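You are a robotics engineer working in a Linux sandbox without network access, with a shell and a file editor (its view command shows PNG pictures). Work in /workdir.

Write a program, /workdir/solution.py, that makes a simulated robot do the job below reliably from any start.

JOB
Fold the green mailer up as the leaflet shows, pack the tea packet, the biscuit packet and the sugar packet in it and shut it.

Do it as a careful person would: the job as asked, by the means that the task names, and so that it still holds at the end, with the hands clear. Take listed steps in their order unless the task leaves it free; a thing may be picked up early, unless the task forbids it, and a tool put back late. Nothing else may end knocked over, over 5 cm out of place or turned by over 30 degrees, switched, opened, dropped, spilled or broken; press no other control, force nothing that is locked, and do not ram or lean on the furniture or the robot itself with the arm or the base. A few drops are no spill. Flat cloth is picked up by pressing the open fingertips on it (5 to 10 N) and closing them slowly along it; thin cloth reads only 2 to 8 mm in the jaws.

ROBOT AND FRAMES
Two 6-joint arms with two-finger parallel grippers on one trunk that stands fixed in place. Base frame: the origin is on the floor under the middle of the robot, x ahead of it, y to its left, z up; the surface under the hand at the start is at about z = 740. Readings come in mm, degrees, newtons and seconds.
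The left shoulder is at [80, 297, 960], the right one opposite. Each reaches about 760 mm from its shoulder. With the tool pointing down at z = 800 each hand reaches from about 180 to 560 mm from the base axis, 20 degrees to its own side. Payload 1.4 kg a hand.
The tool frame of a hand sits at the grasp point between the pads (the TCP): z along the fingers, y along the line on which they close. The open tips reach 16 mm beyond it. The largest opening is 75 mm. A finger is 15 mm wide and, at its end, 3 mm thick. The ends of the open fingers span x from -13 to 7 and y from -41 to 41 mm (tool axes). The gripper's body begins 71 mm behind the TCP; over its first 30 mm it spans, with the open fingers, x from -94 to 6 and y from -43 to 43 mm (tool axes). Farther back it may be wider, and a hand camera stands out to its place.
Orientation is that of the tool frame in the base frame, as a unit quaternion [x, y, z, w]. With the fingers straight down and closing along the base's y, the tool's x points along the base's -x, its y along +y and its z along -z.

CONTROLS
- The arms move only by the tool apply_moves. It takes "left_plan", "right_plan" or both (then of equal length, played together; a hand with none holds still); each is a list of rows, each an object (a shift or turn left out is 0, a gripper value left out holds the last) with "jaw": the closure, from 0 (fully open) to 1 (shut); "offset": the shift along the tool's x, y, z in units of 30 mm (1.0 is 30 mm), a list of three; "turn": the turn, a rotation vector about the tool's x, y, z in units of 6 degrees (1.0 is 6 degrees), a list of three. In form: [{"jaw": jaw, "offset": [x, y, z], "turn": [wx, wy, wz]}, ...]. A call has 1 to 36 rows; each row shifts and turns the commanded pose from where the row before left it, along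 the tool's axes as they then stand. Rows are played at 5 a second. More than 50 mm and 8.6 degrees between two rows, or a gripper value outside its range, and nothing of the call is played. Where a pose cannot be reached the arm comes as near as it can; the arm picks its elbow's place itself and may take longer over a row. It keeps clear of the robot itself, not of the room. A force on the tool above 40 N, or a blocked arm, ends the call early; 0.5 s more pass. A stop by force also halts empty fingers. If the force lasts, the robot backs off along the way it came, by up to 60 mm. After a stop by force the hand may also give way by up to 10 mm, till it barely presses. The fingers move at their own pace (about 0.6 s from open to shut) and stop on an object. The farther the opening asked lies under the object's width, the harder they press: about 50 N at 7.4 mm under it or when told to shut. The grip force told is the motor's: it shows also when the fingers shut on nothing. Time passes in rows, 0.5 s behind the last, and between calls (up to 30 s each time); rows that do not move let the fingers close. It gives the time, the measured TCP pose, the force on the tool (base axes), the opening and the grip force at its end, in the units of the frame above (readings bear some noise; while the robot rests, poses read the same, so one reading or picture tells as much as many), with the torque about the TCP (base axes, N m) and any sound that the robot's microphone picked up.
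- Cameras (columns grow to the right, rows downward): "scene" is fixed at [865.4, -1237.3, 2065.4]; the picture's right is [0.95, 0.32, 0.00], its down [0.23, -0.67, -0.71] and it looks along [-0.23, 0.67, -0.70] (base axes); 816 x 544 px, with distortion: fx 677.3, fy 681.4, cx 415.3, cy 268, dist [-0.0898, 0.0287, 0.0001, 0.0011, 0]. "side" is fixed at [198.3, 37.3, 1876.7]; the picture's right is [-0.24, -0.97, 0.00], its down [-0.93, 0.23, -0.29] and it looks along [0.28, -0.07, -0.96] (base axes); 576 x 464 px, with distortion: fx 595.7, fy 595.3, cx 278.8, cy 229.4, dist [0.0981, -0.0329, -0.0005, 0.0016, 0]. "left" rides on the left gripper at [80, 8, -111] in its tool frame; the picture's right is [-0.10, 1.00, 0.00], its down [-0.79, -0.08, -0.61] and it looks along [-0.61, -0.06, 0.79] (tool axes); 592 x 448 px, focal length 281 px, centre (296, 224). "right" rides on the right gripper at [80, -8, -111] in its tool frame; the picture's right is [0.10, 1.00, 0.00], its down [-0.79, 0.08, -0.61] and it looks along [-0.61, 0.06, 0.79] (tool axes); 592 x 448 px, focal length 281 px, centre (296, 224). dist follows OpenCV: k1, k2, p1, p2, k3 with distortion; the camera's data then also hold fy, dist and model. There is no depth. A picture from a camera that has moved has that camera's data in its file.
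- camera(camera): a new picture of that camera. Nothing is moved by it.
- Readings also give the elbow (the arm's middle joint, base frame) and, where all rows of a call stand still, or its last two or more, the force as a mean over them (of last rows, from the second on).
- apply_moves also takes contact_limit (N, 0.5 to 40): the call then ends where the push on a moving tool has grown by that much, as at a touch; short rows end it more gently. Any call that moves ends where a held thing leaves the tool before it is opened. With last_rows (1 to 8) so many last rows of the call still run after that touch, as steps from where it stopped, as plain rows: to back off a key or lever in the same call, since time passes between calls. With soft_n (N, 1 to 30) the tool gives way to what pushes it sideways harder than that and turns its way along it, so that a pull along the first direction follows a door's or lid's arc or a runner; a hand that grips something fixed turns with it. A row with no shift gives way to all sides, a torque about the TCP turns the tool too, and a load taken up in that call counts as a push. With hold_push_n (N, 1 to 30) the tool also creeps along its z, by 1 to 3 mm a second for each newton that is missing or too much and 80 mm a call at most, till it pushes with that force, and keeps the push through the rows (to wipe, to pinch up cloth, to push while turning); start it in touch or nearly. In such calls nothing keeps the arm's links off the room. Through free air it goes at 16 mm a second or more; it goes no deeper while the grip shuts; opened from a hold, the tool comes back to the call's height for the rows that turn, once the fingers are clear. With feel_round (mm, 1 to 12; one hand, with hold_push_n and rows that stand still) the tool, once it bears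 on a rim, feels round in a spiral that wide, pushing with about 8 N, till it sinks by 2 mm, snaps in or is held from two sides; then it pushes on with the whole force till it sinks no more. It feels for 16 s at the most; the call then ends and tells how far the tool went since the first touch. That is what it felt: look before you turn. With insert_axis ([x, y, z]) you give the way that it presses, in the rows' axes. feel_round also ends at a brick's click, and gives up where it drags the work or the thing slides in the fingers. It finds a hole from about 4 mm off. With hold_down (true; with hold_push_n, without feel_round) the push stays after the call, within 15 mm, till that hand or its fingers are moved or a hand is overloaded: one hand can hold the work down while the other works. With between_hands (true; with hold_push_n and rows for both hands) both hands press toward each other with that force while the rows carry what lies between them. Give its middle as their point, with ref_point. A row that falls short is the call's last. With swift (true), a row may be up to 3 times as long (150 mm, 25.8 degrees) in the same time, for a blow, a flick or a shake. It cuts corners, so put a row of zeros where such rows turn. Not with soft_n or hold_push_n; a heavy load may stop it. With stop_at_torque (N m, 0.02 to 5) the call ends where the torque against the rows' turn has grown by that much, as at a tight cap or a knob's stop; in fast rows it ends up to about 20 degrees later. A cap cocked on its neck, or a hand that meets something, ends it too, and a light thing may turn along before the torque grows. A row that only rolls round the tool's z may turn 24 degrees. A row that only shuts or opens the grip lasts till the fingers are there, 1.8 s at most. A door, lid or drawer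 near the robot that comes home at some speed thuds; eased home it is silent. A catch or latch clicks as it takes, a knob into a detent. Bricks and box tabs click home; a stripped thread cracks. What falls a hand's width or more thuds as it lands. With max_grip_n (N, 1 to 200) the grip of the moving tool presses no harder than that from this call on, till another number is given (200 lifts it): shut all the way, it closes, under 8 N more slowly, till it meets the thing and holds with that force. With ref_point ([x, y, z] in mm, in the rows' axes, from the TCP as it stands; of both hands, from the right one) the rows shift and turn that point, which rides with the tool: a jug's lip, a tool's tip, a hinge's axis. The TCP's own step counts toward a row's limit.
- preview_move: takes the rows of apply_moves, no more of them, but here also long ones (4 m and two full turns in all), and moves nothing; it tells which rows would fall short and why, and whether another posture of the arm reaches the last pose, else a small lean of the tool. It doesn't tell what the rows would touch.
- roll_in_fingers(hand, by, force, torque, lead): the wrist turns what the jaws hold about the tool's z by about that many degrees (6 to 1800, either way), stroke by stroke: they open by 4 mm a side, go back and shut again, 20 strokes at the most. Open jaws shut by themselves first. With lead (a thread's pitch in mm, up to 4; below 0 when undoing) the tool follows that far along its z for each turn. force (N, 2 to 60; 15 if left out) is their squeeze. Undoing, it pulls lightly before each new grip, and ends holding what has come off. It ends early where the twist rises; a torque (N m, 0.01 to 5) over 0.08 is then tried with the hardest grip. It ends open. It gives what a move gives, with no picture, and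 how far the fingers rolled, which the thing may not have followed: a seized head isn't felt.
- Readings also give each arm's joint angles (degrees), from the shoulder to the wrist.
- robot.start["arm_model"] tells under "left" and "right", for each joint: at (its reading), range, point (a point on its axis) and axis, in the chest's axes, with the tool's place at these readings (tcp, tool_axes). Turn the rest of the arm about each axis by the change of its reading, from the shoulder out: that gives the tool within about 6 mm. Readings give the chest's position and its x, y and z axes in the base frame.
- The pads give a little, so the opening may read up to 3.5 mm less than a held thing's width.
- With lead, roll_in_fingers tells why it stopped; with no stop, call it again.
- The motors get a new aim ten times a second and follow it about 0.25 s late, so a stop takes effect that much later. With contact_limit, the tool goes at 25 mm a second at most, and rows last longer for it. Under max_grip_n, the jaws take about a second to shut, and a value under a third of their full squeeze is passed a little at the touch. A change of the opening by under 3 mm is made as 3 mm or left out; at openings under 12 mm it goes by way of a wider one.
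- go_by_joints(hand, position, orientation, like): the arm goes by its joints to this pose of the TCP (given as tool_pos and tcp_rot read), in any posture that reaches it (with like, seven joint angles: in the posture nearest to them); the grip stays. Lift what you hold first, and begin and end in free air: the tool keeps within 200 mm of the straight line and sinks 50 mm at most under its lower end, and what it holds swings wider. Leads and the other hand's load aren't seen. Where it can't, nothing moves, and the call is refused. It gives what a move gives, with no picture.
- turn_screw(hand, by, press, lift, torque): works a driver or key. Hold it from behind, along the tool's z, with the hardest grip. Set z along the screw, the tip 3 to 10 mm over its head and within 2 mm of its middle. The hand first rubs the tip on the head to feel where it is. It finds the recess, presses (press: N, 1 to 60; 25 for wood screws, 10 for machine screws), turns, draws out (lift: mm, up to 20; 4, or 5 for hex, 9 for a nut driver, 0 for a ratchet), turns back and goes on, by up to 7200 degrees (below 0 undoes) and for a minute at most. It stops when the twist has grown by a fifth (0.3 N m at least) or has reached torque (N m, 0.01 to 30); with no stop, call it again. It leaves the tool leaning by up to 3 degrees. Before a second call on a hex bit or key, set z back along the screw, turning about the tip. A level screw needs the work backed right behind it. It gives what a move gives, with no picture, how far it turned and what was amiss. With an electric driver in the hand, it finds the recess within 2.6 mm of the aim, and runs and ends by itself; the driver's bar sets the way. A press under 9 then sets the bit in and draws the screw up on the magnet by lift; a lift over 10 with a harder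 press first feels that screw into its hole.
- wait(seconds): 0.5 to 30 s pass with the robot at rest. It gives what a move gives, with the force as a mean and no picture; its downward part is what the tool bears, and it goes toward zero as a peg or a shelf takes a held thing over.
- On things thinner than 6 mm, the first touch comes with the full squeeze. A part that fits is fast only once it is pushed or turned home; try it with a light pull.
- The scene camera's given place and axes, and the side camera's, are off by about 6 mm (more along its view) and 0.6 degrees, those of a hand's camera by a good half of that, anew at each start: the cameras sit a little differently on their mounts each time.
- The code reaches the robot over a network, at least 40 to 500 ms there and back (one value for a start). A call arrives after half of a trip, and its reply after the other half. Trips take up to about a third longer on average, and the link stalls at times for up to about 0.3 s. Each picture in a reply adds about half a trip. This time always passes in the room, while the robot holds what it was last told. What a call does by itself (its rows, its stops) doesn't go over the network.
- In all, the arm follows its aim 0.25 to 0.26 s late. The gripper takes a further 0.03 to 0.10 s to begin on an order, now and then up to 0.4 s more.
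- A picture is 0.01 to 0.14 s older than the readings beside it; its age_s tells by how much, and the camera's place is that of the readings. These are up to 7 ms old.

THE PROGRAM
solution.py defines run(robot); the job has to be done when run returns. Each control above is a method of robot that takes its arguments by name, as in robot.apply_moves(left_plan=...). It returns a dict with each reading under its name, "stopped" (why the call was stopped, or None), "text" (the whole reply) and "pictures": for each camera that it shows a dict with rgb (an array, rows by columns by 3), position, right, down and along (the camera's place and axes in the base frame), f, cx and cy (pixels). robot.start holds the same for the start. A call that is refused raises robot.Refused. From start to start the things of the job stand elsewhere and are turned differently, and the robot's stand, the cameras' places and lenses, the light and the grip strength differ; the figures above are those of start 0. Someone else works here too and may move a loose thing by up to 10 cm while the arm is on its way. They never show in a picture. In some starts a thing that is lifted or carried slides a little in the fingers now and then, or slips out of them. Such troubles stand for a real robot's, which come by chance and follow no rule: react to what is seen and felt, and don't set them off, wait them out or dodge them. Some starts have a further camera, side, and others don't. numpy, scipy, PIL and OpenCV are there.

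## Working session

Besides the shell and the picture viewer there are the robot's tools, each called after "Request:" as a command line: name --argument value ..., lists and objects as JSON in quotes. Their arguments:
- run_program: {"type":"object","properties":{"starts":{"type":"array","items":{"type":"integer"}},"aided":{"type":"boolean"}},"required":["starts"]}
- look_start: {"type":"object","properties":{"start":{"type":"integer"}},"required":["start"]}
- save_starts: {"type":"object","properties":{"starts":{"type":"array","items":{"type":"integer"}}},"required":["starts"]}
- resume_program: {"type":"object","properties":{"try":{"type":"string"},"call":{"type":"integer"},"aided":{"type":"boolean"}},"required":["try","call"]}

Start 0 reads:
t: 0.0
left_tool_pos: [336.0, 258.6, 974.2]
left_tcp_rot: [0.001, 1.0, -0.004, 0.001]
left_force: [-0.4, 0.5, 0.2]
left_torque: [0.0, -0.03, -0.03]
left_grip_width: 75.0
left_grasp_force: 0.0
left_joint angles: [7.2, 10.9, 0.0, 93.9, 75.0, 89.5, 7.0]
left_elbow: [128.8, 290.9, 1219.2]
right_tool_pos: [269.6, -32.2, 949.8]
right_tcp_rot: [-0.008, 1.0, 0.002, 0.002]
right_force: [1.3, 0.0, 0.3]
right_torque: [0.04, 0.01, -0.02]
right_grip_width: 75.0
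right_grasp_force: 0.1
right_joint angles: [46.6, 21.4, 0.0, 85.9, 72.4, 90.0, 45.7]
right_elbow: [140.1, -215.0, 1205.8]
chest position: [0.1, 0.1, 960.0]
chest axes: [[1.0, 0.0004, 0.0], [-0.0004, 1.0, 0.0], [0.0, 0.0, 1.0]]
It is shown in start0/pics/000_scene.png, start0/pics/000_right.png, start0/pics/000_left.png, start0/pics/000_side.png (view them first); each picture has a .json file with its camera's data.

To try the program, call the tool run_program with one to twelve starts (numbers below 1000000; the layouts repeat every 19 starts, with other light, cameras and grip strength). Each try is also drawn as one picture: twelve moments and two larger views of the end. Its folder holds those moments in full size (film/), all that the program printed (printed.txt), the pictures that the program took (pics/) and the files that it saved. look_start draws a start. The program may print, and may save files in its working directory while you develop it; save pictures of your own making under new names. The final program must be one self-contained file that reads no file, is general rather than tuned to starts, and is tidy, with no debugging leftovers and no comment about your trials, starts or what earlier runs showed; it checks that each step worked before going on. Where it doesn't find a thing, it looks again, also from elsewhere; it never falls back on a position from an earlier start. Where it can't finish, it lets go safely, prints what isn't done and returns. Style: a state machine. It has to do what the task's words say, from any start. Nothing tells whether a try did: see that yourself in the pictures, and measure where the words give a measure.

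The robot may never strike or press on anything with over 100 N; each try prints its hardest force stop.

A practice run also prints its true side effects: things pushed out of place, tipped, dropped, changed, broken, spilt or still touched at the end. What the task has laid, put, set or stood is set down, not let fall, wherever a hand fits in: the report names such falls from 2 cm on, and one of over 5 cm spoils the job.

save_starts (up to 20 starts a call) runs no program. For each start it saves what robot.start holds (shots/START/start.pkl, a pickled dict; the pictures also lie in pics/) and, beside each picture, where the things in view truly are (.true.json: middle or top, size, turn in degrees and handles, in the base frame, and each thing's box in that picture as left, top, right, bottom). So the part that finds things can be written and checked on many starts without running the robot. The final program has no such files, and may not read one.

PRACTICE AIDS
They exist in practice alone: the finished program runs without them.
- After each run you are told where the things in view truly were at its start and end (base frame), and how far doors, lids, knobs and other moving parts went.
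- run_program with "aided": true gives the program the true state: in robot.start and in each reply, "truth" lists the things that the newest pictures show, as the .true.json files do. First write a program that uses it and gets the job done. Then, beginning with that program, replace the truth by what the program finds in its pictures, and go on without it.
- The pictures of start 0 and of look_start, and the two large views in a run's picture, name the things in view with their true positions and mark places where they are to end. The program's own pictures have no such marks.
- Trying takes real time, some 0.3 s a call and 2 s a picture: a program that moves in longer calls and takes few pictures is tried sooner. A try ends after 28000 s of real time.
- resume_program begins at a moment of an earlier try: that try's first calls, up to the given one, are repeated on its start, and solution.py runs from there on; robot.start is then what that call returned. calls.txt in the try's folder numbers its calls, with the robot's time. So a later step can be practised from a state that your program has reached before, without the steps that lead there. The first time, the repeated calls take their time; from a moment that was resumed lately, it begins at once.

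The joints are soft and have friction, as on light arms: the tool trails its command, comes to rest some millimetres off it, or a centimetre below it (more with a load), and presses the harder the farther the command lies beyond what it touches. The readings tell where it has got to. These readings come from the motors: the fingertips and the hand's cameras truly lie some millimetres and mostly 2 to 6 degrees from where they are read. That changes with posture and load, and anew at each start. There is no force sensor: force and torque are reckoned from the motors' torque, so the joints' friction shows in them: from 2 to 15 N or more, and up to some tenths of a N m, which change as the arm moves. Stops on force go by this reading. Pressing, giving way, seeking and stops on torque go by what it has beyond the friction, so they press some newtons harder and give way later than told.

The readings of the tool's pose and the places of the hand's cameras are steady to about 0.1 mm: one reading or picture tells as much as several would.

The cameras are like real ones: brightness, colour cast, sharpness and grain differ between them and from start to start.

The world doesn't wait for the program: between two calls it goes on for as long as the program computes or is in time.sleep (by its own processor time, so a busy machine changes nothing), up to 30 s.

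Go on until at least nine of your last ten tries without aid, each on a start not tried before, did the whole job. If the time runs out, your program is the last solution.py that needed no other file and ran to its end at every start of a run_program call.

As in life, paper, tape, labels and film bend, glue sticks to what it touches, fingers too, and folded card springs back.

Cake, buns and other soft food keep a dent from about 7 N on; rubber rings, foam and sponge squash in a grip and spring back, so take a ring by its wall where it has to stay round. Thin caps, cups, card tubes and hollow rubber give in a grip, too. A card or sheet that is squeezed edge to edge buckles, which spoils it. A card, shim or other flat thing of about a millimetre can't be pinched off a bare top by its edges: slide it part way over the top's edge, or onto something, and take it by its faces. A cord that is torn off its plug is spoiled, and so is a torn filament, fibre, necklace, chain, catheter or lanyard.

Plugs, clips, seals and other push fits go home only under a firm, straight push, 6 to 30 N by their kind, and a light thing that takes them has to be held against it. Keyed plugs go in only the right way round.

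```bash
cd /workdir; ls -laR . | head -60; cat start0/pics/*.json; nproc; free -g; python3 -V
```

```text
.:
total 16
drwxr-xr-x  4 agent agent 4096 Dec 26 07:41 .
drwxr-xr-x 22 root  root  4096 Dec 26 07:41 ..
drwxr-xr-x  2 agent agent 4096 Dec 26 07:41 pics
drwxr-xr-x  3 agent agent 4096 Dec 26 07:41 start0

./pics:
total 8
drwxr-xr-x 2 agent agent 4096 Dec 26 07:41 .
drwxr-xr-x 4 agent agent 4096 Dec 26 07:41 ..

./start0:
total 12
drwxr-xr-x 3 agent agent 4096 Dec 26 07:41 .
drwxr-xr-x 4 agent agent 4096 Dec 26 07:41 ..
drwxr-xr-x 2 agent agent 4096 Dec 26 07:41 pics

./start0/pics:
total 1808
drwxr-xr-x 2 agent agent   4096 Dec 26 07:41 .
drwxr-xr-x 3 agent agent   4096 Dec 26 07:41 ..
-rw-r--r-- 1 agent agent    197 Jan  1  1970 000_left.json
-rw-r--r-- 1 agent agent 369519 Jan  1  1970 000_left.png
-rw-r--r-- 1 agent agent    194 Jan  1  1970 000_right.json
-rw-r--r-- 1 agent agent 363569 Jan  1  1970 000_right.png
-rw-r--r-- 1 agent agent    274 Jan  1  1970 000_scene.json
-rw-r--r-- 1 agent agent 709644 Jan  1  1970 000_scene.png
-rw-r--r-- 1 agent agent    275 Jan  1  1970 000_side.json
-rw-r--r-- 1 agent agent 375100 Jan  1  1970 000_side.png
{"position": [255.1, 267.8, 1085.3], "right": [0.0981, 0.9951, -0.0074], "down": [0.7858, -0.0728, 0.6141], "along": [0.6106, -0.066, -0.7892], "f": 280.9, "cx": 296.0, "cy": 224.0, "age_s": 0.096}{"position": [188.8, -41.4, 1060.9], "right": [-0.1151, 0.9934, 0.0041], "down": [0.7843, 0.0884, 0.614], "along": [0.6096, 0.074, -0.7892], "f": 280.9, "cx": 296.0, "cy": 224.0, "age_s": 0.078}{"position": [865.4, -1237.3, 2065.4], "right": [0.9469, 0.3215, 0.0], "down": [0.226, -0.6657, -0.7111], "along": [-0.2286, 0.6734, -0.7031], "f": 677.3, "cx": 415.3, "cy": 268.0, "fy": 681.4, "dist": [-0.0898, 0.0287, 0.0001, 0.0011, 0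], "model": "radial", "age_s": 0.076}{"position": [198.3, 37.3, 1876.7], "right": [-0.2416, -0.9704, 0.0], "down": [-0.9289, 0.2312, -0.2894], "along": [0.2808, -0.0699, -0.9572], "f": 595.7, "cx": 278.8, "cy": 229.4, "fy": 595.3, "dist": [0.0981, -0.0329, -0.0005, 0.0016, 0], "model": "radial", "age_s": 0.082}2
               total        used        free      shared  buff/cache   available
Mem:               3           0           3           0           0           3
Swap:              0           0           0
Python 3.13.15
```

View /workdir/start0/pics/000_scene.png

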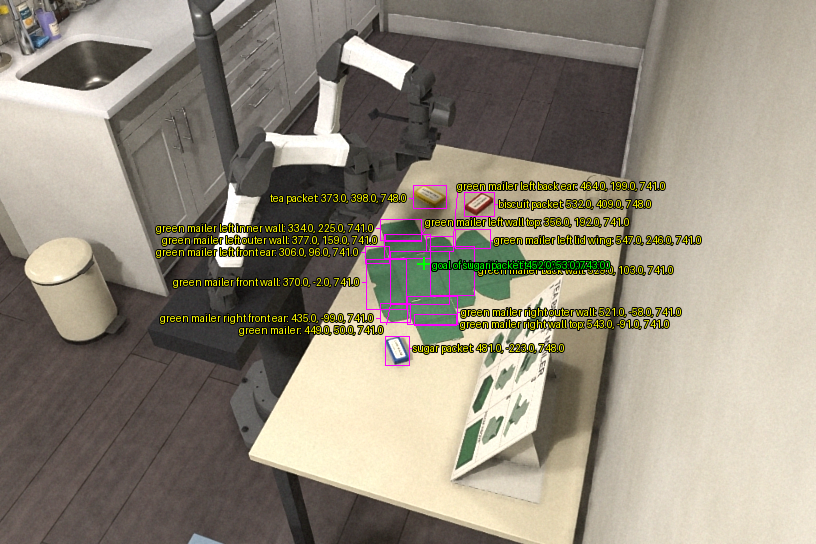

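View /workdir/start0/pics/000_side.png

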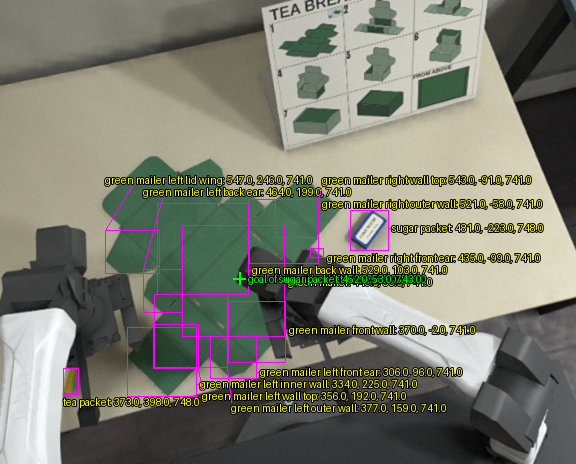

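View /workdir/start0/pics/000_left.png

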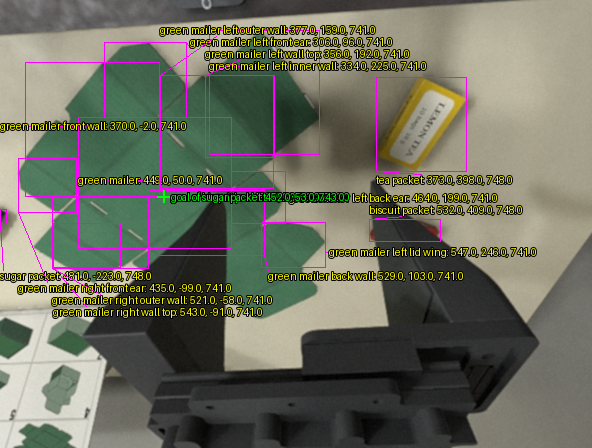

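View /workdir/start0/pics/000_right.png

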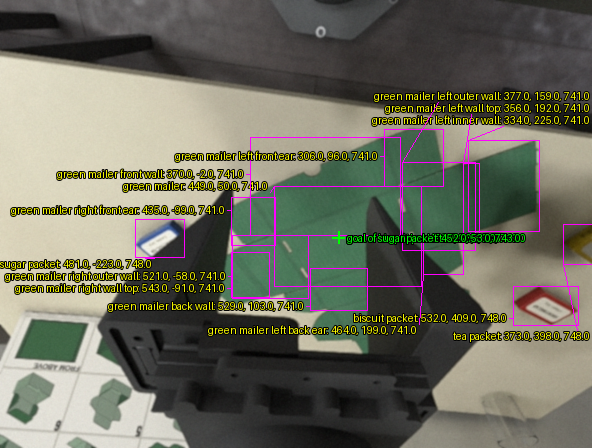

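Request:
save_starts --starts '[0,1,2,3,4,5,6,7,8,9,10,11,12,13,14,15,16,17,18]'

```text
shots/0: start.pkl, pics/000_scene.true.json, pics/000_right.true.json, pics/000_left.true.json, pics/000_side.true.json
shots/1: start.pkl, pics/000_scene.true.json, pics/000_right.true.json, pics/000_left.true.json, pics/000_side.true.json
shots/2: start.pkl, pics/000_scene.true.json, pics/000_right.true.json, pics/000_left.true.json, pics/000_side.true.json
shots/3: start.pkl, pics/000_scene.true.json, pics/000_right.true.json, pics/000_left.true.json, pics/000_side.true.json
shots/4: start.pkl, pics/000_scene.true.json, pics/000_right.true.json, pics/000_left.true.json, pics/000_side.true.json
shots/5: start.pkl, pics/000_scene.true.json, pics/000_right.true.json, pics/000_left.true.json, pics/000_side.true.json
shots/6: start.pkl, pics/000_scene.true.json, pics/000_right.true.json, pics/000_left.true.json, pics/000_side.true.json
shots/7: start.pkl, pics/000_scene.true.json, pics/000_right.true.json, pics/000_left.true.json, pics/000_side.true.json
shots/8: start.pkl, pics/000_scene.true.json, pics/000_right.true.json, pics/000_left.true.json, pics/000_side.true.json
shots/9: start.pkl, pics/000_scene.true.json, pics/000_right.true.json, pics/000_left.true.json, pics/000_side.true.json
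shots/10: start.pkl, pics/000_scene.true.json, pics/000_right.true.json, pics/000_left.true.json, pics/000_side.true.json
shots/11: start.pkl, pics/000_scene.true.json, pics/000_right.true.json, pics/000_left.true.json, pics/000_side.true.json
shots/12: start.pkl, pics/000_scene.true.json, pics/000_right.true.json, pics/000_left.true.json, pics/000_side.true.json
shots/13: start.pkl, pics/000_scene.true.json, pics/000_right.true.json, pics/000_left.true.json, pics/000_side.true.json
shots/14: start.pkl, pics/000_scene.true.json, pics/000_right.true.json, pics/000_left.true.json, pics/000_side.true.json
shots/15: start.pkl, pics/000_scene.true.json, pics/000_right.true.json, pics/000_left.true.json, pics/000_side.true.json
shots/16: start.pkl, pics/000_scene.true.json, pics/000_right.true.json, pics/000_left.true.json, pics/000_side.true.json
shots/17: start.pkl, pics/000_scene.true.json, pics/000_right.true.json, pics/000_left.true.json, pics/000_side.true.json
shots/18: start.pkl, pics/000_scene.true.json, pics/000_right.true.json, pics/000_left.true.json, pics/000_side.true.json
```

```bash
cd /workdir; ls shots/0 shots/0/pics; python3 -c "
import json,pickle
for c in ['scene','side','left','right']:
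    print(c); 
    d=json.load(open(f'shots/0/pics/000_{c}.true.json'))
    for t in (d if isinstance(d,list) else [d]): print('  ',t)
s=pickle.load(open('shots/0/start.pkl','rb'))
for k,v in s.items():
    if k!='pictures': print(k,':',v)
print({k:{a:(b if a!='rgb' else b.shape) for a,b in v.items()} for k,v in s['pictures'].items()})
"; pip list 2>/dev/null
```

```text
shots/0:
pics
start.pkl

shots/0/pics:
000_left.json
000_left.png
000_left.true.json
000_right.json
000_right.png
000_right.true.json
000_scene.json
000_scene.png
000_scene.true.json
000_side.json
000_side.png
000_side.true.json
scene
   {'time_s': 0.0, 'things': [{'name': 'green mailer', 'centre': [449.0, 50.0, 741.0], 'size': [186.0, 118.0, 3.0], 'yaw': -57.0, 'tilt': 0, 'foot_top_z': [740.0, 743.0], 'box': [390, 251, 449, 304]}, {'name': 'tea packet', 'centre': [373.0, 398.0, 748.0], 'size': [92.0, 54.0, 17.0], 'yaw': -24.0, 'tilt': 0, 'foot_top_z': [740.0, 757.0], 'box': [413, 185, 446, 208]}, {'name': 'green mailer inside', 'top': [452.0, 53.0, 743.0], 'size': [142.0, 91.0], 'yaw': -57.0}, {'name': 'biscuit packet', 'centre': [532.0, 409.0, 748.0], 'size': [88.0, 48.0, 16.0], 'yaw': -113.0, 'tilt': 0, 'foot_top_z': [740.0, 756.0], 'box': [464, 192, 494, 216]}, {'name': 'sugar packet', 'centre': [481.0, -223.0, 748.0], 'size': [72.0, 38.0, 16.0], 'yaw': -51.0, 'tilt': 0, 'foot_top_z': [740.0, 756.0], 'box': [385, 336, 409, 365]}, {'name': 'green mailer front wall', 'centre': [370.0, -2.0, 741.0], 'moves': 'turns', 'axis': [-0.55, 0.83, 0.0], 'pivot': [400.0, 18.0, 741.0], 'now': -0.0, 'shut_open': [90.0, 0.0], 'box': [366, 259, 406, 309]}, {'name': 'green mailer left inner wall', 'centre': [334.0, 225.0, 741.0], 'handles': [[318.0, 248.0, 741.0]], 'moves': 'turns', 'axis': [0.83, 0.55, 0.0], 'pivot':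 [354.0, 195.0, 741.0], 'now': 0.0, 'shut_open': [90.0, 0.0], 'box': [380, 219, 421, 240]}, {'name': 'green mailer left wall top', 'centre': [356.0, 192.0, 741.0], 'moves': 'turns', 'axis': [0.83, 0.55, 0.0], 'pivot': [357.0, 189.0, 741.0], 'now': 0.0, 'shut_open': [90.0, 0.0], 'box': [385, 234, 421, 241]}, {'name': 'green mailer left front ear', 'centre': [306.0, 96.0, 741.0], 'handles': [[298.0, 115.0, 741.0]], 'moves': 'turns', 'axis': [0.83, 0.55, 0.0], 'pivot': [319.0, 72.0, 741.0], 'now': -0.0, 'shut_open': [90.0, 0.0], 'box': [365, 246, 389, 263]}, {'name': 'green mailer left outer wall', 'centre': [377.0, 159.0, 741.0], 'moves': 'turns', 'axis': [0.83, 0.55, 0.0], 'pivot': [398.0, 128.0, 741.0], 'now': -0.0, 'shut_open': [90.0, 0.0], 'box': [384, 234, 430, 258]}, {'name': 'green mailer right front ear', 'centre': [435.0, -99.0, 741.0], 'handles': [[449.0, -114.0, 741.0]], 'moves': 'turns', 'axis': [-0.83, -0.55, 0.0], 'pivot': [418.0, -78.0, 741.0], 'now': -0.0, 'shut_open': [90.0, 0.0], 'box': [380, 303, 410, 322]}, {'name': 'green mailer left back ear', 'centre': [464.0, 199.0, 741.0], 'handles': [[449.0, 214.0, 741.0]], 'moves': 'turns', 'axis': [0.83, 0.55, 0.0], 'pivot': [480.0, 178.0, 741.0], 'now': 0.0, 'shut_open': [90.0, 0.0], 'box': [426, 236, 453, 251]}, {'name': 'green mailer left lid wing', 'centre': [547.0, 246.0, 741.0], 'handles': [[540.0, 276.0, 741.0]], 'moves': 'turns', 'axis': [0.83, 0.55, 0.0], 'pivot': [561.0, 222.0, 741.0], 'now': 0.0, 'shut_open': [90.0, 0.0], 'box': [455, 229, 490, 248]}, {'name': 'green mailer right outer wall', 'centre': [521.0, -58.0, 741.0], 'moves': 'turns', 'axis': [-0.83, -0.55, 0.0], 'pivot': [501.0, -27.0, 741.0], 'now': -0.0, 'shut_open': [90.0, 0.0], 'box': [407, 296, 457, 324]}, {'name': 'green mailer back wall',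 'centre': [529.0, 103.0, 741.0], 'moves': 'turns', 'axis': [0.55, -0.83, 0.0], 'pivot': [498.0, 83.0, 741.0], 'now': -0.0, 'shut_open': [90.0, 0.0], 'box': [430, 246, 474, 295]}, {'name': 'green mailer right wall top', 'centre': [543.0, -91.0, 741.0], 'moves': 'turns', 'axis': [-0.83, -0.55, 0.0], 'pivot': [541.0, -88.0, 741.0], 'now': 0.0, 'shut_open': [90.0, 0.0], 'box': [414, 314, 456, 325]}]}
side
   {'time_s': 0.0, 'things': [{'name': 'green mailer', 'centre': [449.0, 50.0, 741.0], 'size': [186.0, 118.0, 3.0], 'yaw': -57.0, 'tilt': 0, 'foot_top_z': [740.0, 743.0], 'box': [182, 225, 284, 336]}, {'name': 'tea packet', 'centre': [373.0, 398.0, 748.0], 'size': [92.0, 54.0, 17.0], 'yaw': -24.0, 'tilt': 0, 'foot_top_z': [740.0, 757.0], 'box': [63, 368, 78, 394]}, {'name': 'green mailer inside', 'top': [452.0, 53.0, 743.0], 'size': [142.0, 91.0], 'yaw': -57.0}, {'name': 'biscuit packet', 'centre': [532.0, 409.0, 748.0], 'size': [88.0, 48.0, 16.0], 'yaw': -113.0, 'tilt': 0, 'foot_top_z': [740.0, 756.0]}, {'name': 'sugar packet', 'centre': [481.0, -223.0, 748.0], 'size': [72.0, 38.0, 16.0], 'yaw': -51.0, 'tilt': 0, 'foot_top_z': [740.0, 756.0], 'box': [350, 210, 388, 250]}, {'name': 'green mailer front wall', 'centre': [370.0, -2.0, 741.0], 'moves': 'turns', 'axis': [-0.55, 0.83, 0.0], 'pivot': [400.0, 18.0, 741.0], 'now': -0.0, 'shut_open': [90.0, 0.0], 'box': [228, 301, 285, 362]}, {'name': 'green mailer left inner wall', 'centre': [334.0, 225.0, 741.0], 'handles': [[318.0, 248.0, 741.0]], 'moves': 'turns', 'axis': [0.83, 0.55, 0.0], 'pivot': [354.0, 195.0, 741.0], 'now': 0.0, 'shut_open': [90.0, 0.0], 'box': [127, 327, 196, 396]}, {'name': 'green mailer left wall top', 'centre': [356.0, 192.0, 741.0], 'moves': 'turns', 'axis': [0.83, 0.55, 0.0], 'pivot': [357.0, 189.0, 741.0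], 'now': 0.0, 'shut_open': [90.0, 0.0], 'box': [153, 324, 198, 368]}, {'name': 'green mailer left front ear', 'centre': [306.0, 96.0, 741.0], 'handles': [[298.0, 115.0, 741.0]], 'moves': 'turns', 'axis': [0.83, 0.55, 0.0], 'pivot': [319.0, 72.0, 741.0], 'now': -0.0, 'shut_open': [90.0, 0.0], 'box': [210, 336, 256, 378]}, {'name': 'green mailer left outer wall', 'centre': [377.0, 159.0, 741.0], 'moves': 'turns', 'axis': [0.83, 0.55, 0.0], 'pivot': [398.0, 128.0, 741.0], 'now': -0.0, 'shut_open': [90.0, 0.0], 'box': [154, 294, 227, 367]}, {'name': 'green mailer right front ear', 'centre': [435.0, -99.0, 741.0], 'handles': [[449.0, -114.0, 741.0]], 'moves': 'turns', 'axis': [-0.83, -0.55, 0.0], 'pivot': [418.0, -78.0, 741.0], 'now': -0.0, 'shut_open': [90.0, 0.0], 'box': [310, 248, 323, 257]}, {'name': 'green mailer left back ear', 'centre': [464.0, 199.0, 741.0], 'handles': [[449.0, 214.0, 741.0]], 'moves': 'turns', 'axis': [0.83, 0.55, 0.0], 'pivot': [480.0, 178.0, 741.0], 'now': 0.0, 'shut_open': [90.0, 0.0], 'box': [143, 269, 182, 312]}, {'name': 'green mailer left lid wing', 'centre': [547.0, 246.0, 741.0], 'handles': [[540.0, 276.0, 741.0]], 'moves': 'turns', 'axis': [0.83, 0.55, 0.0], 'pivot': [561.0, 222.0, 741.0], 'now': 0.0, 'shut_open': [90.0, 0.0], 'box': [105, 230, 159, 273]}, {'name': 'green mailer right outer wall', 'centre': [521.0, -58.0, 741.0], 'moves': 'turns', 'axis': [-0.83, -0.55, 0.0], 'pivot': [501.0, -27.0, 741.0], 'now': -0.0, 'shut_open': [90.0, 0.0], 'box': [249, 199, 318, 263]}, {'name': 'green mailer back wall', 'centre': [529.0, 103.0, 741.0], 'moves': 'turns', 'axis': [0.55, -0.83, 0.0], 'pivot': [498.0, 83.0, 741.0], 'now': -0.0, 'shut_open': [90.0, 0.0], 'box': [157, 203, 248, 294]}, {'name': 'green mailer right wall top', 'centre': [543.0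, -91.0, 741.0], 'moves': 'turns', 'axis': [-0.83, -0.55, 0.0], 'pivot': [541.0, -88.0, 741.0], 'now': 0.0, 'shut_open': [90.0, 0.0], 'box': [275, 199, 318, 237]}]}
left
   {'time_s': 0.0, 'things': [{'name': 'green mailer', 'centre': [449.0, 50.0, 741.0], 'size': [186.0, 118.0, 3.0], 'yaw': -57.0, 'tilt': 0, 'foot_top_z': [740.0, 743.0], 'box': [78, 117, 231, 248]}, {'name': 'tea packet', 'centre': [373.0, 398.0, 748.0], 'size': [92.0, 54.0, 17.0], 'yaw': -24.0, 'tilt': 0, 'foot_top_z': [740.0, 757.0], 'box': [376, 77, 466, 171]}, {'name': 'green mailer inside', 'top': [452.0, 53.0, 743.0], 'size': [142.0, 91.0], 'yaw': -57.0}, {'name': 'biscuit packet', 'centre': [532.0, 409.0, 748.0], 'size': [88.0, 48.0, 16.0], 'yaw': -113.0, 'tilt': 0, 'foot_top_z': [740.0, 756.0], 'box': [369, 219, 440, 241]}, {'name': 'sugar packet', 'centre': [481.0, -223.0, 748.0], 'size': [72.0, 38.0, 16.0], 'yaw': -51.0, 'tilt': 0, 'foot_top_z': [740.0, 756.0], 'box': [0, 209, 6, 223]}, {'name': 'green mailer front wall', 'centre': [370.0, -2.0, 741.0], 'moves': 'turns', 'axis': [-0.55, 0.83, 0.0], 'pivot': [400.0, 18.0, 741.0], 'now': -0.0, 'shut_open': [90.0, 0.0], 'box': [25, 62, 159, 196]}, {'name': 'green mailer left inner wall', 'centre': [334.0, 225.0, 741.0], 'handles': [[318.0, 248.0, 741.0]], 'moves': 'turns', 'axis': [0.83, 0.55, 0.0], 'pivot': [354.0, 195.0, 741.0], 'now': 0.0, 'shut_open': [90.0, 0.0], 'box': [209, 30, 319, 154]}, {'name': 'green mailer left wall top', 'centre': [356.0, 192.0, 741.0], 'moves': 'turns', 'axis': [0.83, 0.55, 0.0], 'pivot': [357.0, 189.0, 741.0], 'now': 0.0, 'shut_open': [90.0, 0.0], 'box': [205, 75, 274, 157]}, {'name': 'green mailer left front ear', 'centre': [306.0, 96.0, 741.0], 'handles': [[298.0, 115.0, 741.0]], 'moves': 'turns', 'axis': [0.83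, 0.55, 0.0], 'pivot': [319.0, 72.0, 741.0], 'now': -0.0, 'shut_open': [90.0, 0.0], 'box': [104, 42, 186, 117]}, {'name': 'green mailer left outer wall', 'centre': [377.0, 159.0, 741.0], 'moves': 'turns', 'axis': [0.83, 0.55, 0.0], 'pivot': [398.0, 128.0, 741.0], 'now': -0.0, 'shut_open': [90.0, 0.0], 'box': [160, 75, 273, 188]}, {'name': 'green mailer right front ear', 'centre': [435.0, -99.0, 741.0], 'handles': [[449.0, -114.0, 741.0]], 'moves': 'turns', 'axis': [-0.83, -0.55, 0.0], 'pivot': [418.0, -78.0, 741.0], 'now': -0.0, 'shut_open': [90.0, 0.0], 'box': [18, 158, 76, 212]}, {'name': 'green mailer left back ear', 'centre': [464.0, 199.0, 741.0], 'handles': [[449.0, 214.0, 741.0]], 'moves': 'turns', 'axis': [0.83, 0.55, 0.0], 'pivot': [480.0, 178.0, 741.0], 'now': 0.0, 'shut_open': [90.0, 0.0], 'box': [231, 171, 285, 223]}, {'name': 'green mailer left lid wing', 'centre': [547.0, 246.0, 741.0], 'handles': [[540.0, 276.0, 741.0]], 'moves': 'turns', 'axis': [0.83, 0.55, 0.0], 'pivot': [561.0, 222.0, 741.0], 'now': 0.0, 'shut_open': [90.0, 0.0], 'box': [261, 222, 325, 267]}, {'name': 'green mailer right outer wall', 'centre': [521.0, -58.0, 741.0], 'moves': 'turns', 'axis': [-0.83, -0.55, 0.0], 'pivot': [501.0, -27.0, 741.0], 'now': -0.0, 'shut_open': [90.0, 0.0], 'box': [52, 197, 148, 268]}, {'name': 'green mailer back wall', 'centre': [529.0, 103.0, 741.0], 'moves': 'turns', 'axis': [0.55, -0.83, 0.0], 'pivot': [498.0, 83.0, 741.0], 'now': -0.0, 'shut_open': [90.0, 0.0], 'box': [149, 190, 264, 255]}, {'name': 'green mailer right wall top', 'centre': [543.0, -91.0, 741.0], 'moves': 'turns', 'axis': [-0.83, -0.55, 0.0], 'pivot': [541.0, -88.0, 741.0], 'now': 0.0, 'shut_open': [90.0, 0.0], 'box': [53, 223, 120, 267]}]}
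right
   {'time_s': 0.0, 'things': [{'name': 'green mailer', 'centre': [449.0, 50.0, 741.0], 'size': [186.0, 118.0, 3.0], 'yaw': -57.0, 'tilt': 0, 'foot_top_z': [740.0, 743.0], 'box': [274, 186, 421, 286]}, {'name': 'tea packet', 'centre': [373.0, 398.0, 748.0], 'size': [92.0, 54.0, 17.0], 'yaw': -24.0, 'tilt': 0, 'foot_top_z': [740.0, 757.0], 'box': [563, 224, 592, 264]}, {'name': 'green mailer inside', 'top': [452.0, 53.0, 743.0], 'size': [142.0, 91.0], 'yaw': -57.0}, {'name': 'biscuit packet', 'centre': [532.0, 409.0, 748.0], 'size': [88.0, 48.0, 16.0], 'yaw': -113.0, 'tilt': 0, 'foot_top_z': [740.0, 756.0], 'box': [513, 286, 578, 325]}, {'name': 'sugar packet', 'centre': [481.0, -223.0, 748.0], 'size': [72.0, 38.0, 16.0], 'yaw': -51.0, 'tilt': 0, 'foot_top_z': [740.0, 756.0], 'box': [135, 219, 184, 257]}, {'name': 'green mailer front wall', 'centre': [370.0, -2.0, 741.0], 'moves': 'turns', 'axis': [-0.55, 0.83, 0.0], 'pivot': [400.0, 18.0, 741.0], 'now': -0.0, 'shut_open': [90.0, 0.0], 'box': [250, 137, 400, 235]}, {'name': 'green mailer left inner wall', 'centre': [334.0, 225.0, 741.0], 'handles': [[318.0, 248.0, 741.0]], 'moves': 'turns', 'axis': [0.83, 0.55, 0.0], 'pivot': [354.0, 195.0, 741.0], 'now': 0.0, 'shut_open': [90.0, 0.0], 'box': [468, 140, 539, 231]}, {'name': 'green mailer left wall top', 'centre': [356.0, 192.0, 741.0], 'moves': 'turns', 'axis': [0.83, 0.55, 0.0], 'pivot': [357.0, 189.0, 741.0], 'now': 0.0, 'shut_open': [90.0, 0.0], 'box': [463, 163, 479, 233]}, {'name': 'green mailer left front ear', 'centre': [306.0, 96.0, 741.0], 'handles': [[298.0, 115.0, 741.0]], 'moves': 'turns', 'axis': [0.83, 0.55, 0.0], 'pivot': [319.0, 72.0, 741.0], 'now': -0.0, 'shut_open': [90.0, 0.0], 'box': [384, 129, 443, 186]}, {'name': 'green mailer left outer wall',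 'centre': [377.0, 159.0, 741.0], 'moves': 'turns', 'axis': [0.83, 0.55, 0.0], 'pivot': [398.0, 128.0, 741.0], 'now': -0.0, 'shut_open': [90.0, 0.0], 'box': [402, 162, 475, 250]}, {'name': 'green mailer right front ear', 'centre': [435.0, -99.0, 741.0], 'handles': [[449.0, -114.0, 741.0]], 'moves': 'turns', 'axis': [-0.83, -0.55, 0.0], 'pivot': [418.0, -78.0, 741.0], 'now': -0.0, 'shut_open': [90.0, 0.0], 'box': [231, 197, 275, 245]}, {'name': 'green mailer left back ear', 'centre': [464.0, 199.0, 741.0], 'handles': [[449.0, 214.0, 741.0]], 'moves': 'turns', 'axis': [0.83, 0.55, 0.0], 'pivot': [480.0, 178.0, 741.0], 'now': 0.0, 'shut_open': [90.0, 0.0], 'box': [423, 241, 463, 274]}, {'name': 'green mailer left lid wing', 'centre': [547.0, 246.0, 741.0], 'handles': [[540.0, 276.0, 741.0]], 'moves': 'turns', 'axis': [0.83, 0.55, 0.0], 'pivot': [561.0, 222.0, 741.0], 'now': 0.0, 'shut_open': [90.0, 0.0]}, {'name': 'green mailer right outer wall', 'centre': [521.0, -58.0, 741.0], 'moves': 'turns', 'axis': [-0.83, -0.55, 0.0], 'pivot': [501.0, -27.0, 741.0], 'now': -0.0, 'shut_open': [90.0, 0.0], 'box': [232, 235, 308, 298]}, {'name': 'green mailer back wall', 'centre': [529.0, 103.0, 741.0], 'moves': 'turns', 'axis': [0.55, -0.83, 0.0], 'pivot': [498.0, 83.0, 741.0], 'now': -0.0, 'shut_open': [90.0, 0.0], 'box': [310, 268, 367, 310]}, {'name': 'green mailer right wall top', 'centre': [543.0, -91.0, 741.0], 'moves': 'turns', 'axis': [-0.83, -0.55, 0.0], 'pivot': [541.0, -88.0, 741.0], 'now': 0.0, 'shut_open': [90.0, 0.0], 'box': [231, 252, 269, 297]}]}
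stopped : None
text : t: 0.0
left_tool_pos: [336.0, 258.6, 974.2]
left_tcp_rot: [0.001, 1.0, -0.004, 0.001]
left_force: [-0.4, 0.5, 0.2]
left_torque: [0.0, -0.03, -0.03]
left_grip_width: 75.0
left_grasp_force: 0.0
left_joint angles: [7.2, 10.9, 0.0, 93.9, 75.0, 89.5, 7.0]
left_elbow: [128.8, 290.9, 1219.2]
right_tool_pos: [269.6, -32.2, 949.8]
right_tcp_rot: [-0.008, 1.0, 0.002, 0.002]
right_force: [1.3, 0.0, 0.3]
right_torque: [0.04, 0.01, -0.02]
right_grip_width: 75.0
right_grasp_force: 0.1
right_joint angles: [46.6, 21.4, 0.0, 85.9, 72.4, 90.0, 45.7]
right_elbow: [140.1, -215.0, 1205.8]
chest position: [0.1, 0.1, 960.0]
chest axes: [[1.0, 0.0004, 0.0], [-0.0004, 1.0, 0.0], [0.0, 0.0, 1.0]]
t : 0.0
left_tool_pos : [336.0, 258.6, 974.2]
left_tcp_rot : [0.001, 1.0, -0.004, 0.001]
left_force : [-0.4, 0.5, 0.2]
left_torque : [0.0, -0.03, -0.03]
left_grip_width : 75.0
left_grasp_force : 0.0
left_joint angles : [7.2, 10.9, 0.0, 93.9, 75.0, 89.5, 7.0]
left_elbow : [128.8, 290.9, 1219.2]
right_tool_pos : [269.6, -32.2, 949.8]
right_tcp_rot : [-0.008, 1.0, 0.002, 0.002]
right_force : [1.3, 0.0, 0.3]
right_torque : [0.04, 0.01, -0.02]
right_grip_width : 75.0
right_grasp_force : 0.1
right_joint angles : [46.6, 21.4, 0.0, 85.9, 72.4, 90.0, 45.7]
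right_elbow : [140.1, -215.0, 1205.8]
chest position : [0.1, 0.1, 960.0]
chest axes : [[1.0, 0.0004, 0.0], [-0.0004, 1.0, 0.0], [0.0, 0.0, 1.0]]
arm_model : {'left': {'at': [7.18, 10.88, 0.0, 93.94, 75.0, 89.54, 7.05], 'range': [[-148.0, 173.0], [-88.0, 118.0], [0.0, 0.0], [2.0, 175.0], [-88.0, 88.0], [2.0, 178.0], [-118.0, 118.0]], 'point': [[60.0, 300.0, -40.9], [79.8, 297.5, 0.0], [79.8, 297.5, 0.0], [129.3, 291.3, 259.3], [379.5, 259.7, 254.6], [418.9, 254.8, 180.8], [379.8, 259.4, 145.3]], 'axis': [[0.0, 0.0, -1.0], [0.1249, 0.9922, 0.0], [0.0, 0.0, 0.0], [0.1249, 0.9922, 0.0], [0.1249, 0.9922, 0.0], [0.9922, -0.1249, 0.0032], [-0.0022, 0.0084, 1.0]], 'slides': [False, False, False, False, False, False, False], 'tcp': [336.1, 258.4, 14.2], 'tool_axes': [[-1.0, 0.0023, -0.0022], [0.0023, 1.0, -0.0084], [0.0022, -0.0084, -1.0]]}, 'right': {'at': [46.6, 21.4, 0.0, 85.91, 72.43, 89.96, 45.67], 'range': [[-148.0, 173.0], [-88.0, 118.0], [0.0, 0.0], [2.0, 175.0], [-88.0, 88.0], [2.0, 178.0], [-118.0, 118.0]], 'point': [[60.0, -300.0, -40.9], [73.7, -285.5, 0.0], [73.7, -285.5, 0.0], [139.9, -215.5, 245.8], [312.9, -32.6, 230.2], [340.3, -3.6, 156.4], [313.2, -32.2, 120.9]], 'axis': [[0.0, 0.0, 1.0], [-0.7265, 0.6871, 0.0], [0.0, 0.0, 0.0], [-0.7265, 0.6871, 0.0], [-0.7265, 0.6871, 0.0], [-0.6871, -0.7265, -0.0045], [0.0026, 0.0038, -1.0]], 'slides': [False, False, False, False, False, False, False], 'tcp': [269.6, -32.4, -10.2], 'tool_axes': [[-0.9999, -0.0161, -0.0027], [-0.0161, 0.9999, 0.0037], [0.0026, 0.0038, -1.0]]}}
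{'scene': {'position': array([  865.4, -1237.3,  2065.4]), 'right': array([0.9469, 0.3215, 0.    ]), 'down': array([ 0.226 , -0.6657, -0.7111]), 'along': array([-0.2286,  0.6734, -0.7031]), 'f': 677.3, 'cx': 415.3, 'cy': 268.0, 'fy': 681.4, 'dist': array([-0.0898,  0.0287,  0.0001,  0.0011,  0.    ]), 'model': 'radial', 'age_s': 0.076, 'rgb': (544, 816, 3)}, 'right': {'position': array([ 188.8,  -41.4, 1060.9]), 'right': array([-0.1151,  0.9934,  0.0041]), 'down': array([0.7843, 0.0884, 0.614 ]), 'along': array([ 0.6096,  0.074 , -0.7892]), 'f': 280.9, 'cx': 296.0, 'cy': 224.0, 'age_s': 0.078, 'rgb': (448, 592, 3)}, 'left': {'position': array([ 255.1,  267.8, 1085.3]), 'right': array([ 0.0981,  0.9951, -0.0074]), 'down': array([ 0.7858, -0.0728,  0.6141]), 'along': array([ 0.6106, -0.066 , -0.7892]), 'f': 280.9, 'cx': 296.0, 'cy': 224.0, 'age_s': 0.096, 'rgb': (448, 592, 3)}, 'side': {'position': array([ 198.3,   37.3, 1876.7]), 'right': array([-0.2416, -0.9704,  0.    ]), 'down': array([-0.9289,  0.2312, -0.2894]), 'along': array([ 0.2808, -0.0699, -0.9572]), 'f': 595.7, 'cx': 278.8, 'cy': 229.4, 'fy': 595.3, 'dist': array([ 0.0981, -0.0329, -0.0005,  0.0016,  0.    ]), 'model': 'radial', 'age_s': 0.082, 'rgb': (464, 576, 3)}}
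```

```bash
cd /workdir; mkdir -p dev tmp; cat > dev/m.py <<'E'
import pickle,json,numpy as np,cv2
from PIL import Image
for s in range(19):
    st=pickle.load(open(f'shots/{s}/start.pkl','rb'))
    th={}
    for c in st['pictures']:
        for t in json.load(open(f'shots/{s}/pics/000_{c}.true.json'))['things']: th[t['name']]=t
    print(s,list(st['pictures']), st['pictures']['scene']['position'], st['left_tool_pos'],st['right_tool_pos'], st['chest position'])
    for n in th:
        if 'size' in th[n]: print('    ',n,th[n].get('centre',th[n].get('top')),th[n]['size'],th[n]['yaw'])
    print('    ',[n.replace('green mailer ','') for n in th if 'size' not in th[n]])
E
python3 dev/m.py; python3 -c "import scipy,cv2,numpy;print(scipy.__version__,cv2.__version__,numpy.__version__)"; python3 -c "import mujoco"; python3 -c "import matplotlib"; which gcc g++ cc
```

```text
0 ['scene', 'right', 'left', 'side'] [  865.4 -1237.3  2065.4] [336.0, 258.6, 974.2] [269.6, -32.2, 949.8] [0.1, 0.1, 960.0]
     green mailer [449.0, 50.0, 741.0] [186.0, 118.0, 3.0] -57.0
     tea packet [373.0, 398.0, 748.0] [92.0, 54.0, 17.0] -24.0
     green mailer inside [452.0, 53.0, 743.0] [142.0, 91.0] -57.0
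     biscuit packet [532.0, 409.0, 748.0] [88.0, 48.0, 16.0] -113.0
     sugar packet [481.0, -223.0, 748.0] [72.0, 38.0, 16.0] -51.0
     ['front wall', 'left inner wall', 'left wall top', 'left front ear', 'left outer wall', 'right front ear', 'left back ear', 'left lid wing', 'right outer wall', 'back wall', 'right wall top']
1 ['scene', 'right', 'left', 'side'] [ 207.9 -630.5 1705.6] [298.5, 555.4, 952.7] [310.3, -116.9, 951.6] [0.1, 0.0, 960.0]
     green mailer [506.0, 18.0, 741.0] [186.0, 118.0, 3.0] 113.0
     tea packet [370.0, 368.0, 748.0] [92.0, 54.0, 17.0] -38.0
     green mailer inside [503.0, 16.0, 743.0] [142.0, 91.0] 113.0
     biscuit packet [585.0, 255.0, 748.0] [88.0, 48.0, 16.0] -108.0
     sugar packet [437.0, -332.0, 748.0] [72.0, 38.0, 16.0] -109.0
     ['lid', 'tuck flap', 'left lid wing', 'back wall', 'left back ear', 'right lid wing', 'right back ear', 'left outer wall', 'left wall top', 'left inner wall', 'right outer wall']
2 ['scene', 'right', 'left', 'side'] [  98.7 -701.8 1411.2] [309.0, 247.0, 987.6] [269.1, -39.1, 949.6] [-0.1, 0.1, 960.0]
     green mailer [407.0, 51.0, 741.0] [186.0, 118.0, 3.0] -68.0
     tea packet [541.0, 334.0, 748.0] [92.0, 54.0, 17.0] 177.0
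     green mailer inside [411.0, 52.0, 743.0] [142.0, 91.0] -68.0
     biscuit packet [328.0, 374.0, 748.0] [88.0, 48.0, 16.0] 165.0
     sugar packet [301.0, -214.0, 748.0] [72.0, 38.0, 16.0] 55.0
     ['front wall', 'right front ear', 'left inner wall', 'left wall top', 'left front ear', 'left outer wall', 'right outer wall', 'left back ear', 'right wall top', 'right inner wall', 'back wall']
3 ['scene', 'right', 'left', 'side'] [ 802.9 -481.6 1700.2] [330.2, 219.6, 999.0] [269.0, -55.9, 1000.5] [0.1, 0.2, 960.0]
     green mailer [398.0, 27.0, 741.0] [186.0, 118.0, 3.0] -58.0
     tea packet [364.0, 323.0, 748.0] [92.0, 54.0, 17.0] 176.0
     green mailer inside [402.0, 29.0, 743.0] [142.0, 91.0] -58.0
     biscuit packet [507.0, 348.0, 748.0] [88.0, 48.0, 16.0] 55.0
     sugar packet [345.0, -200.0, 748.0] [72.0, 38.0, 16.0] 128.0
     ['left inner wall', 'left wall top', 'front wall', 'left outer wall', 'left back ear', 'right front ear', 'left front ear', 'left lid wing', 'right outer wall', 'back wall', 'right wall top']
4 ['scene', 'right', 'left', 'side'] [ 124.8 -613.3 1719.6] [303.5, 251.8, 949.8] [367.1, -460.6, 949.7] [-0.1, -0.1, 960.0]
     green mailer [470.0, 54.0, 741.0] [186.0, 118.0, 3.0] -46.0
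     tea packet [378.0, 435.0, 748.0] [92.0, 54.0, 17.0] 65.0
     green mailer inside [473.0, 57.0, 743.0] [142.0, 91.0] -46.0
     biscuit packet [427.0, 309.0, 748.0] [88.0, 48.0, 16.0] 179.0
     sugar packet [382.0, -350.0, 748.0] [72.0, 38.0, 16.0] -48.0
     ['left inner wall', 'left wall top', 'left outer wall', 'left back ear', 'left front ear', 'left lid wing', 'back wall', 'front wall', 'lid', 'tuck flap', 'right back ear']
5 ['scene', 'right', 'left', 'side'] [ 155.8 -688.7 1557.4] [306.2, 130.3, 972.4] [315.6, -105.0, 951.5] [-0.2, 0.1, 960.0]
     green mailer [464.0, -28.0, 741.0] [186.0, 118.0, 3.0] 149.0
     tea packet [529.0, 277.0, 748.0] [92.0, 54.0, 17.0] -151.0
     green mailer inside [462.0, -31.0, 743.0] [142.0, 91.0] 149.0
     biscuit packet [332.0, 213.0, 748.0] [88.0, 48.0, 16.0] -79.0
     sugar packet [534.0, -309.0, 748.0] [72.0, 38.0, 16.0] 102.0
     ['right lid wing', 'right back ear', 'lid', 'back wall', 'right inner wall', 'right wall top', 'right outer wall', 'right front ear', 'tuck flap', 'left lid wing', 'left back ear']
6 ['scene', 'right', 'left', 'side'] [  41.3 -872.3 1392.1] [266.3, 48.4, 983.1] [318.8, -230.6, 949.7] [0.0, -0.1, 959.8]
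     green mailer [455.0, -142.0, 741.0] [186.0, 118.0, 3.0] 53.0
     tea packet [333.0, 301.0, 748.0] [92.0, 54.0, 17.0] -109.0
     green mailer inside [451.0, -139.0, 743.0] [142.0, 91.0] 53.0
     biscuit packet [560.0, 150.0, 748.0] [88.0, 48.0, 16.0] 126.0
     sugar packet [343.0, -433.0, 748.0] [72.0, 38.0, 16.0] -71.0
     ['left back ear', 'left wall top', 'left outer wall', 'left inner wall', 'tuck flap', 'left lid wing', 'lid', 'left front ear', 'right lid wing', 'back wall', 'front wall']
7 ['scene', 'right', 'left', 'side'] [ 161.1 -796.9 1409.6] [300.9, 146.8, 979.4] [324.8, -70.8, 950.0] [-0.0, 0.2, 960.0]
     green mailer [310.0, 3.0, 741.0] [186.0, 118.0, 3.0] -91.0
     tea packet [439.0, 266.0, 748.0] [92.0, 54.0, 17.0] 176.0
     green mailer inside [314.0, 3.0, 743.0] [142.0, 91.0] -91.0
     biscuit packet [388.0, 381.0, 748.0] [88.0, 48.0, 16.0] 93.0
     sugar packet [417.0, -380.0, 748.0] [72.0, 38.0, 16.0] 7.0
     ['right outer wall', 'right back ear', 'right wall top', 'back wall', 'left outer wall', 'left wall top', 'right front ear', 'right inner wall', 'left inner wall', 'left front ear', 'front wall']
8 ['scene', 'right', 'left', 'side'] [ 579.3  825.8 1536.3] [296.7, 265.5, 1008.8] [268.1, -25.7, 950.7] [0.1, -0.1, 959.8]
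     green mailer [398.0, 77.0, 741.0] [186.0, 118.0, 3.0] -67.0
     tea packet [440.0, 499.0, 748.0] [92.0, 54.0, 17.0] -164.0
     green mailer inside [402.0, 78.0, 743.0] [142.0, 91.0] -67.0
     biscuit packet [335.0, 408.0, 748.0] [88.0, 48.0, 16.0] 163.0
     sugar packet [503.0, -230.0, 748.0] [72.0, 38.0, 16.0] -144.0
     ['front wall', 'right front ear', 'left inner wall', 'left front ear', 'left wall top', 'right outer wall', 'left outer wall', 'right wall top', 'left back ear', 'right inner wall', 'back wall']
9 ['scene', 'right', 'left', 'side'] [ 277.3 -872.6 1411.5] [331.6, 214.2, 948.9] [269.6, -7.2, 950.9] [0.1, 0.1, 959.9]
     green mailer [453.0, 105.0, 741.0] [186.0, 118.0, 3.0] -88.0
     tea packet [661.0, 330.0, 748.0] [92.0, 54.0, 17.0] 0.0
     green mailer inside [457.0, 105.0, 743.0] [142.0, 91.0] -88.0
     biscuit packet [657.0, 435.0, 748.0] [88.0, 48.0, 16.0] -176.0
     sugar packet [408.0, -241.0, 748.0] [72.0, 38.0, 16.0] 118.0
     ['left front ear', 'right front ear', 'front wall', 'left outer wall', 'left wall top', 'left inner wall', 'right outer wall', 'right wall top', 'right inner wall', 'left back ear', 'back wall']
10 ['scene', 'right', 'left', 'side'] [-8.0000e-01 -1.5440e+02  1.8942e+03] [358.6, 163.6, 950.7] [310.1, -118.1, 950.8] [0.0, -0.0, 960.1]
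     green mailer [375.0, -75.0, 741.0] [186.0, 118.0, 3.0] -40.0
     tea packet [237.0, 230.0, 748.0] [92.0, 54.0, 17.0] 124.0
     green mailer inside [378.0, -72.0, 743.0] [142.0, 91.0] -40.0
     biscuit packet [297.0, 353.0, 748.0] [88.0, 48.0, 16.0] -77.0
     sugar packet [269.0, -333.0, 748.0] [72.0, 38.0, 16.0] -129.0
     ['front wall', 'left lid wing', 'left back ear', 'left front ear', 'left outer wall', 'right front ear', 'right outer wall', 'lid', 'left wall top', 'back wall', 'left inner wall']
11 ['scene', 'right', 'left', 'side'] [ 711.   461.1 1647.5] [310.1, 120.1, 999.4] [355.5, -171.0, 950.0] [0.1, 0.1, 960.0]
     green mailer [401.0, -124.0, 741.0] [186.0, 118.0, 3.0] -90.0
     tea packet [392.0, 214.0, 748.0] [92.0, 54.0, 17.0] 139.0
     green mailer inside [405.0, -124.0, 743.0] [142.0, 91.0] -90.0
     biscuit packet [569.0, 248.0, 748.0] [88.0, 48.0, 16.0] 82.0
     sugar packet [570.0, -335.0, 748.0] [72.0, 38.0, 16.0] -106.0
     ['front wall', 'right front ear', 'right outer wall', 'right wall top', 'back wall', 'right back ear', 'right inner wall', 'left front ear', 'left inner wall', 'left outer wall', 'left wall top']
12 ['scene', 'right', 'left', 'side'] [ 737.9 -617.5 1623.3] [313.3, 311.6, 971.5] [267.8, -36.7, 950.7] [0.0, -0.0, 960.2]
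     green mailer [408.0, 50.0, 741.0] [186.0, 118.0, 3.0] -90.0
     tea packet [303.0, 476.0, 748.0] [92.0, 54.0, 17.0] 45.0
     green mailer inside [412.0, 50.0, 743.0] [142.0, 91.0] -90.0
     biscuit packet [433.0, 354.0, 748.0] [88.0, 48.0, 16.0] -27.0
     sugar packet [297.0, -202.0, 748.0] [72.0, 38.0, 16.0] -116.0
     ['right front ear', 'front wall', 'right outer wall', 'left inner wall', 'right wall top', 'left wall top', 'left front ear', 'right inner wall', 'left outer wall', 'right back ear', 'back wall']
13 ['scene', 'right', 'left', 'side'] [  -28.1 -1039.4  1626.8] [331.6, 216.0, 950.5] [323.2, -79.0, 950.7] [-0.0, 0.1, 960.0]
     green mailer [421.0, 25.0, 741.0] [186.0, 118.0, 3.0] -101.0
     tea packet [420.0, 459.0, 748.0] [92.0, 54.0, 17.0] -10.0
     green mailer inside [425.0, 24.0, 743.0] [142.0, 91.0] -101.0
     biscuit packet [582.0, 301.0, 748.0] [88.0, 48.0, 16.0] 170.0
     sugar packet [393.0, -291.0, 748.0] [72.0, 38.0, 16.0] -59.0
     ['right front ear', 'left front ear', 'right outer wall', 'right wall top', 'front wall', 'right inner wall', 'left wall top', 'left inner wall', 'left outer wall', 'right back ear', 'back wall']
14 ['scene', 'right', 'left', 'side'] [ 322.  -802.5 1541.1] [333.3, 214.0, 949.9] [270.8, -32.7, 950.9] [0.1, 0.1, 960.1]
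     green mailer [450.0, 16.0, 741.0] [186.0, 118.0, 3.0] -32.0
     tea packet [426.0, 470.0, 748.0] [92.0, 54.0, 17.0] 107.0
     green mailer inside [452.0, 19.0, 743.0] [142.0, 91.0] -32.0
     biscuit packet [359.0, 266.0, 748.0] [88.0, 48.0, 16.0] -28.0
     sugar packet [389.0, -223.0, 748.0] [72.0, 38.0, 16.0] -89.0
     ['left front ear', 'left back ear', 'left inner wall', 'left wall top', 'front wall', 'left outer wall', 'left lid wing', 'back wall', 'lid', 'right front ear', 'tuck flap']
15 ['scene', 'right', 'left', 'side'] [ 240.6 -787.9 1540.9] [344.1, 336.0, 950.6] [268.4, 12.0, 975.8] [0.0, 0.1, 960.0]
     green mailer [378.0, 95.0, 741.0] [186.0, 118.0, 3.0] -77.0
     tea packet [565.0, 512.0, 748.0] [92.0, 54.0, 17.0] 54.0
     green mailer inside [382.0, 96.0, 743.0] [142.0, 91.0] -77.0
     biscuit packet [580.0, 391.0, 748.0] [88.0, 48.0, 16.0] 90.0
     sugar packet [323.0, -192.0, 748.0] [72.0, 38.0, 16.0] -120.0
     ['left inner wall', 'left wall top', 'right front ear', 'left outer wall', 'front wall', 'left back ear', 'left front ear', 'right outer wall', 'right wall top', 'left lid wing', 'right inner wall']
16 ['scene', 'right', 'left', 'side'] [ 350.7  764.1 1507.8] [298.3, 145.3, 1019.5] [341.9, -501.1, 951.7] [0.2, 0.1, 960.1]
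     green mailer [433.0, -37.0, 741.0] [186.0, 118.0, 3.0] -33.0
     tea packet [538.0, 432.0, 748.0] [92.0, 54.0, 17.0] 67.0
     green mailer inside [435.0, -33.0, 743.0] [142.0, 91.0] -33.0
     biscuit packet [686.0, 314.0, 748.0] [88.0, 48.0, 16.0] 78.0
     sugar packet [496.0, -397.0, 748.0] [72.0, 38.0, 16.0] -78.0
     ['left inner wall', 'left wall top', 'left back ear', 'left outer wall', 'left lid wing', 'left front ear', 'back wall', 'lid', 'front wall', 'tuck flap', 'right front ear']
17 ['scene', 'right', 'left', 'side'] [ 191.8 -957.4 1952.7] [323.6, 74.4, 952.4] [335.1, -208.2, 950.3] [-0.0, 0.0, 960.0]
     green mailer [492.0, -158.0, 741.0] [186.0, 118.0, 3.0] -147.0
     tea packet [561.0, 193.0, 748.0] [92.0, 54.0, 17.0] -52.0
     green mailer inside [494.0, -161.0, 743.0] [142.0, 91.0] -147.0
     biscuit packet [360.0, 107.0, 748.0] [88.0, 48.0, 16.0] 21.0
     sugar packet [350.0, -425.0, 748.0] [72.0, 38.0, 16.0] -60.0
     ['right wall top', 'right outer wall', 'right front ear', 'right inner wall', 'right back ear', 'front wall', 'back wall', 'left front ear', 'right lid wing', 'lid', 'left outer wall']
18 ['scene', 'right', 'left', 'side'] [   58.7 -1082.5  1810.9] [318.6, 97.5, 951.1] [334.4, -208.2, 950.6] [0.0, -0.1, 959.9]
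     green mailer [524.0, -123.0, 741.0] [186.0, 118.0, 3.0] 35.0
     tea packet [349.0, 245.0, 748.0] [92.0, 54.0, 17.0] -157.0
     green mailer inside [521.0, -120.0, 743.0] [142.0, 91.0] 35.0
     biscuit packet [486.0, 238.0, 748.0] [88.0, 48.0, 16.0] -8.0
     sugar packet [334.0, -465.0, 748.0] [72.0, 38.0, 16.0] -63.0
     ['left inner wall', 'tuck flap', 'left wall top', 'left outer wall', 'left back ear', 'lid', 'left lid wing', 'left front ear', 'right lid wing', 'back wall', 'front wall']
1.16.1 4.12.0 2.3.5Traceback (most recent call last):
  File "<string>", line 1, in <module>
    import matplotlib
ModuleNotFoundError: No module named 'matplotlib'
which: no gcc in (/usr/local/sbin:/usr/local/bin:/usr/sbin:/usr/bin:/sbin:/bin)
which: no g++ in (/usr/local/sbin:/usr/local/bin:/usr/sbin:/usr/bin:/sbin:/bin)
which: no cc in (/usr/local/sbin:/usr/local/bin:/usr/sbin:/usr/bin:/sbin:/bin)
```

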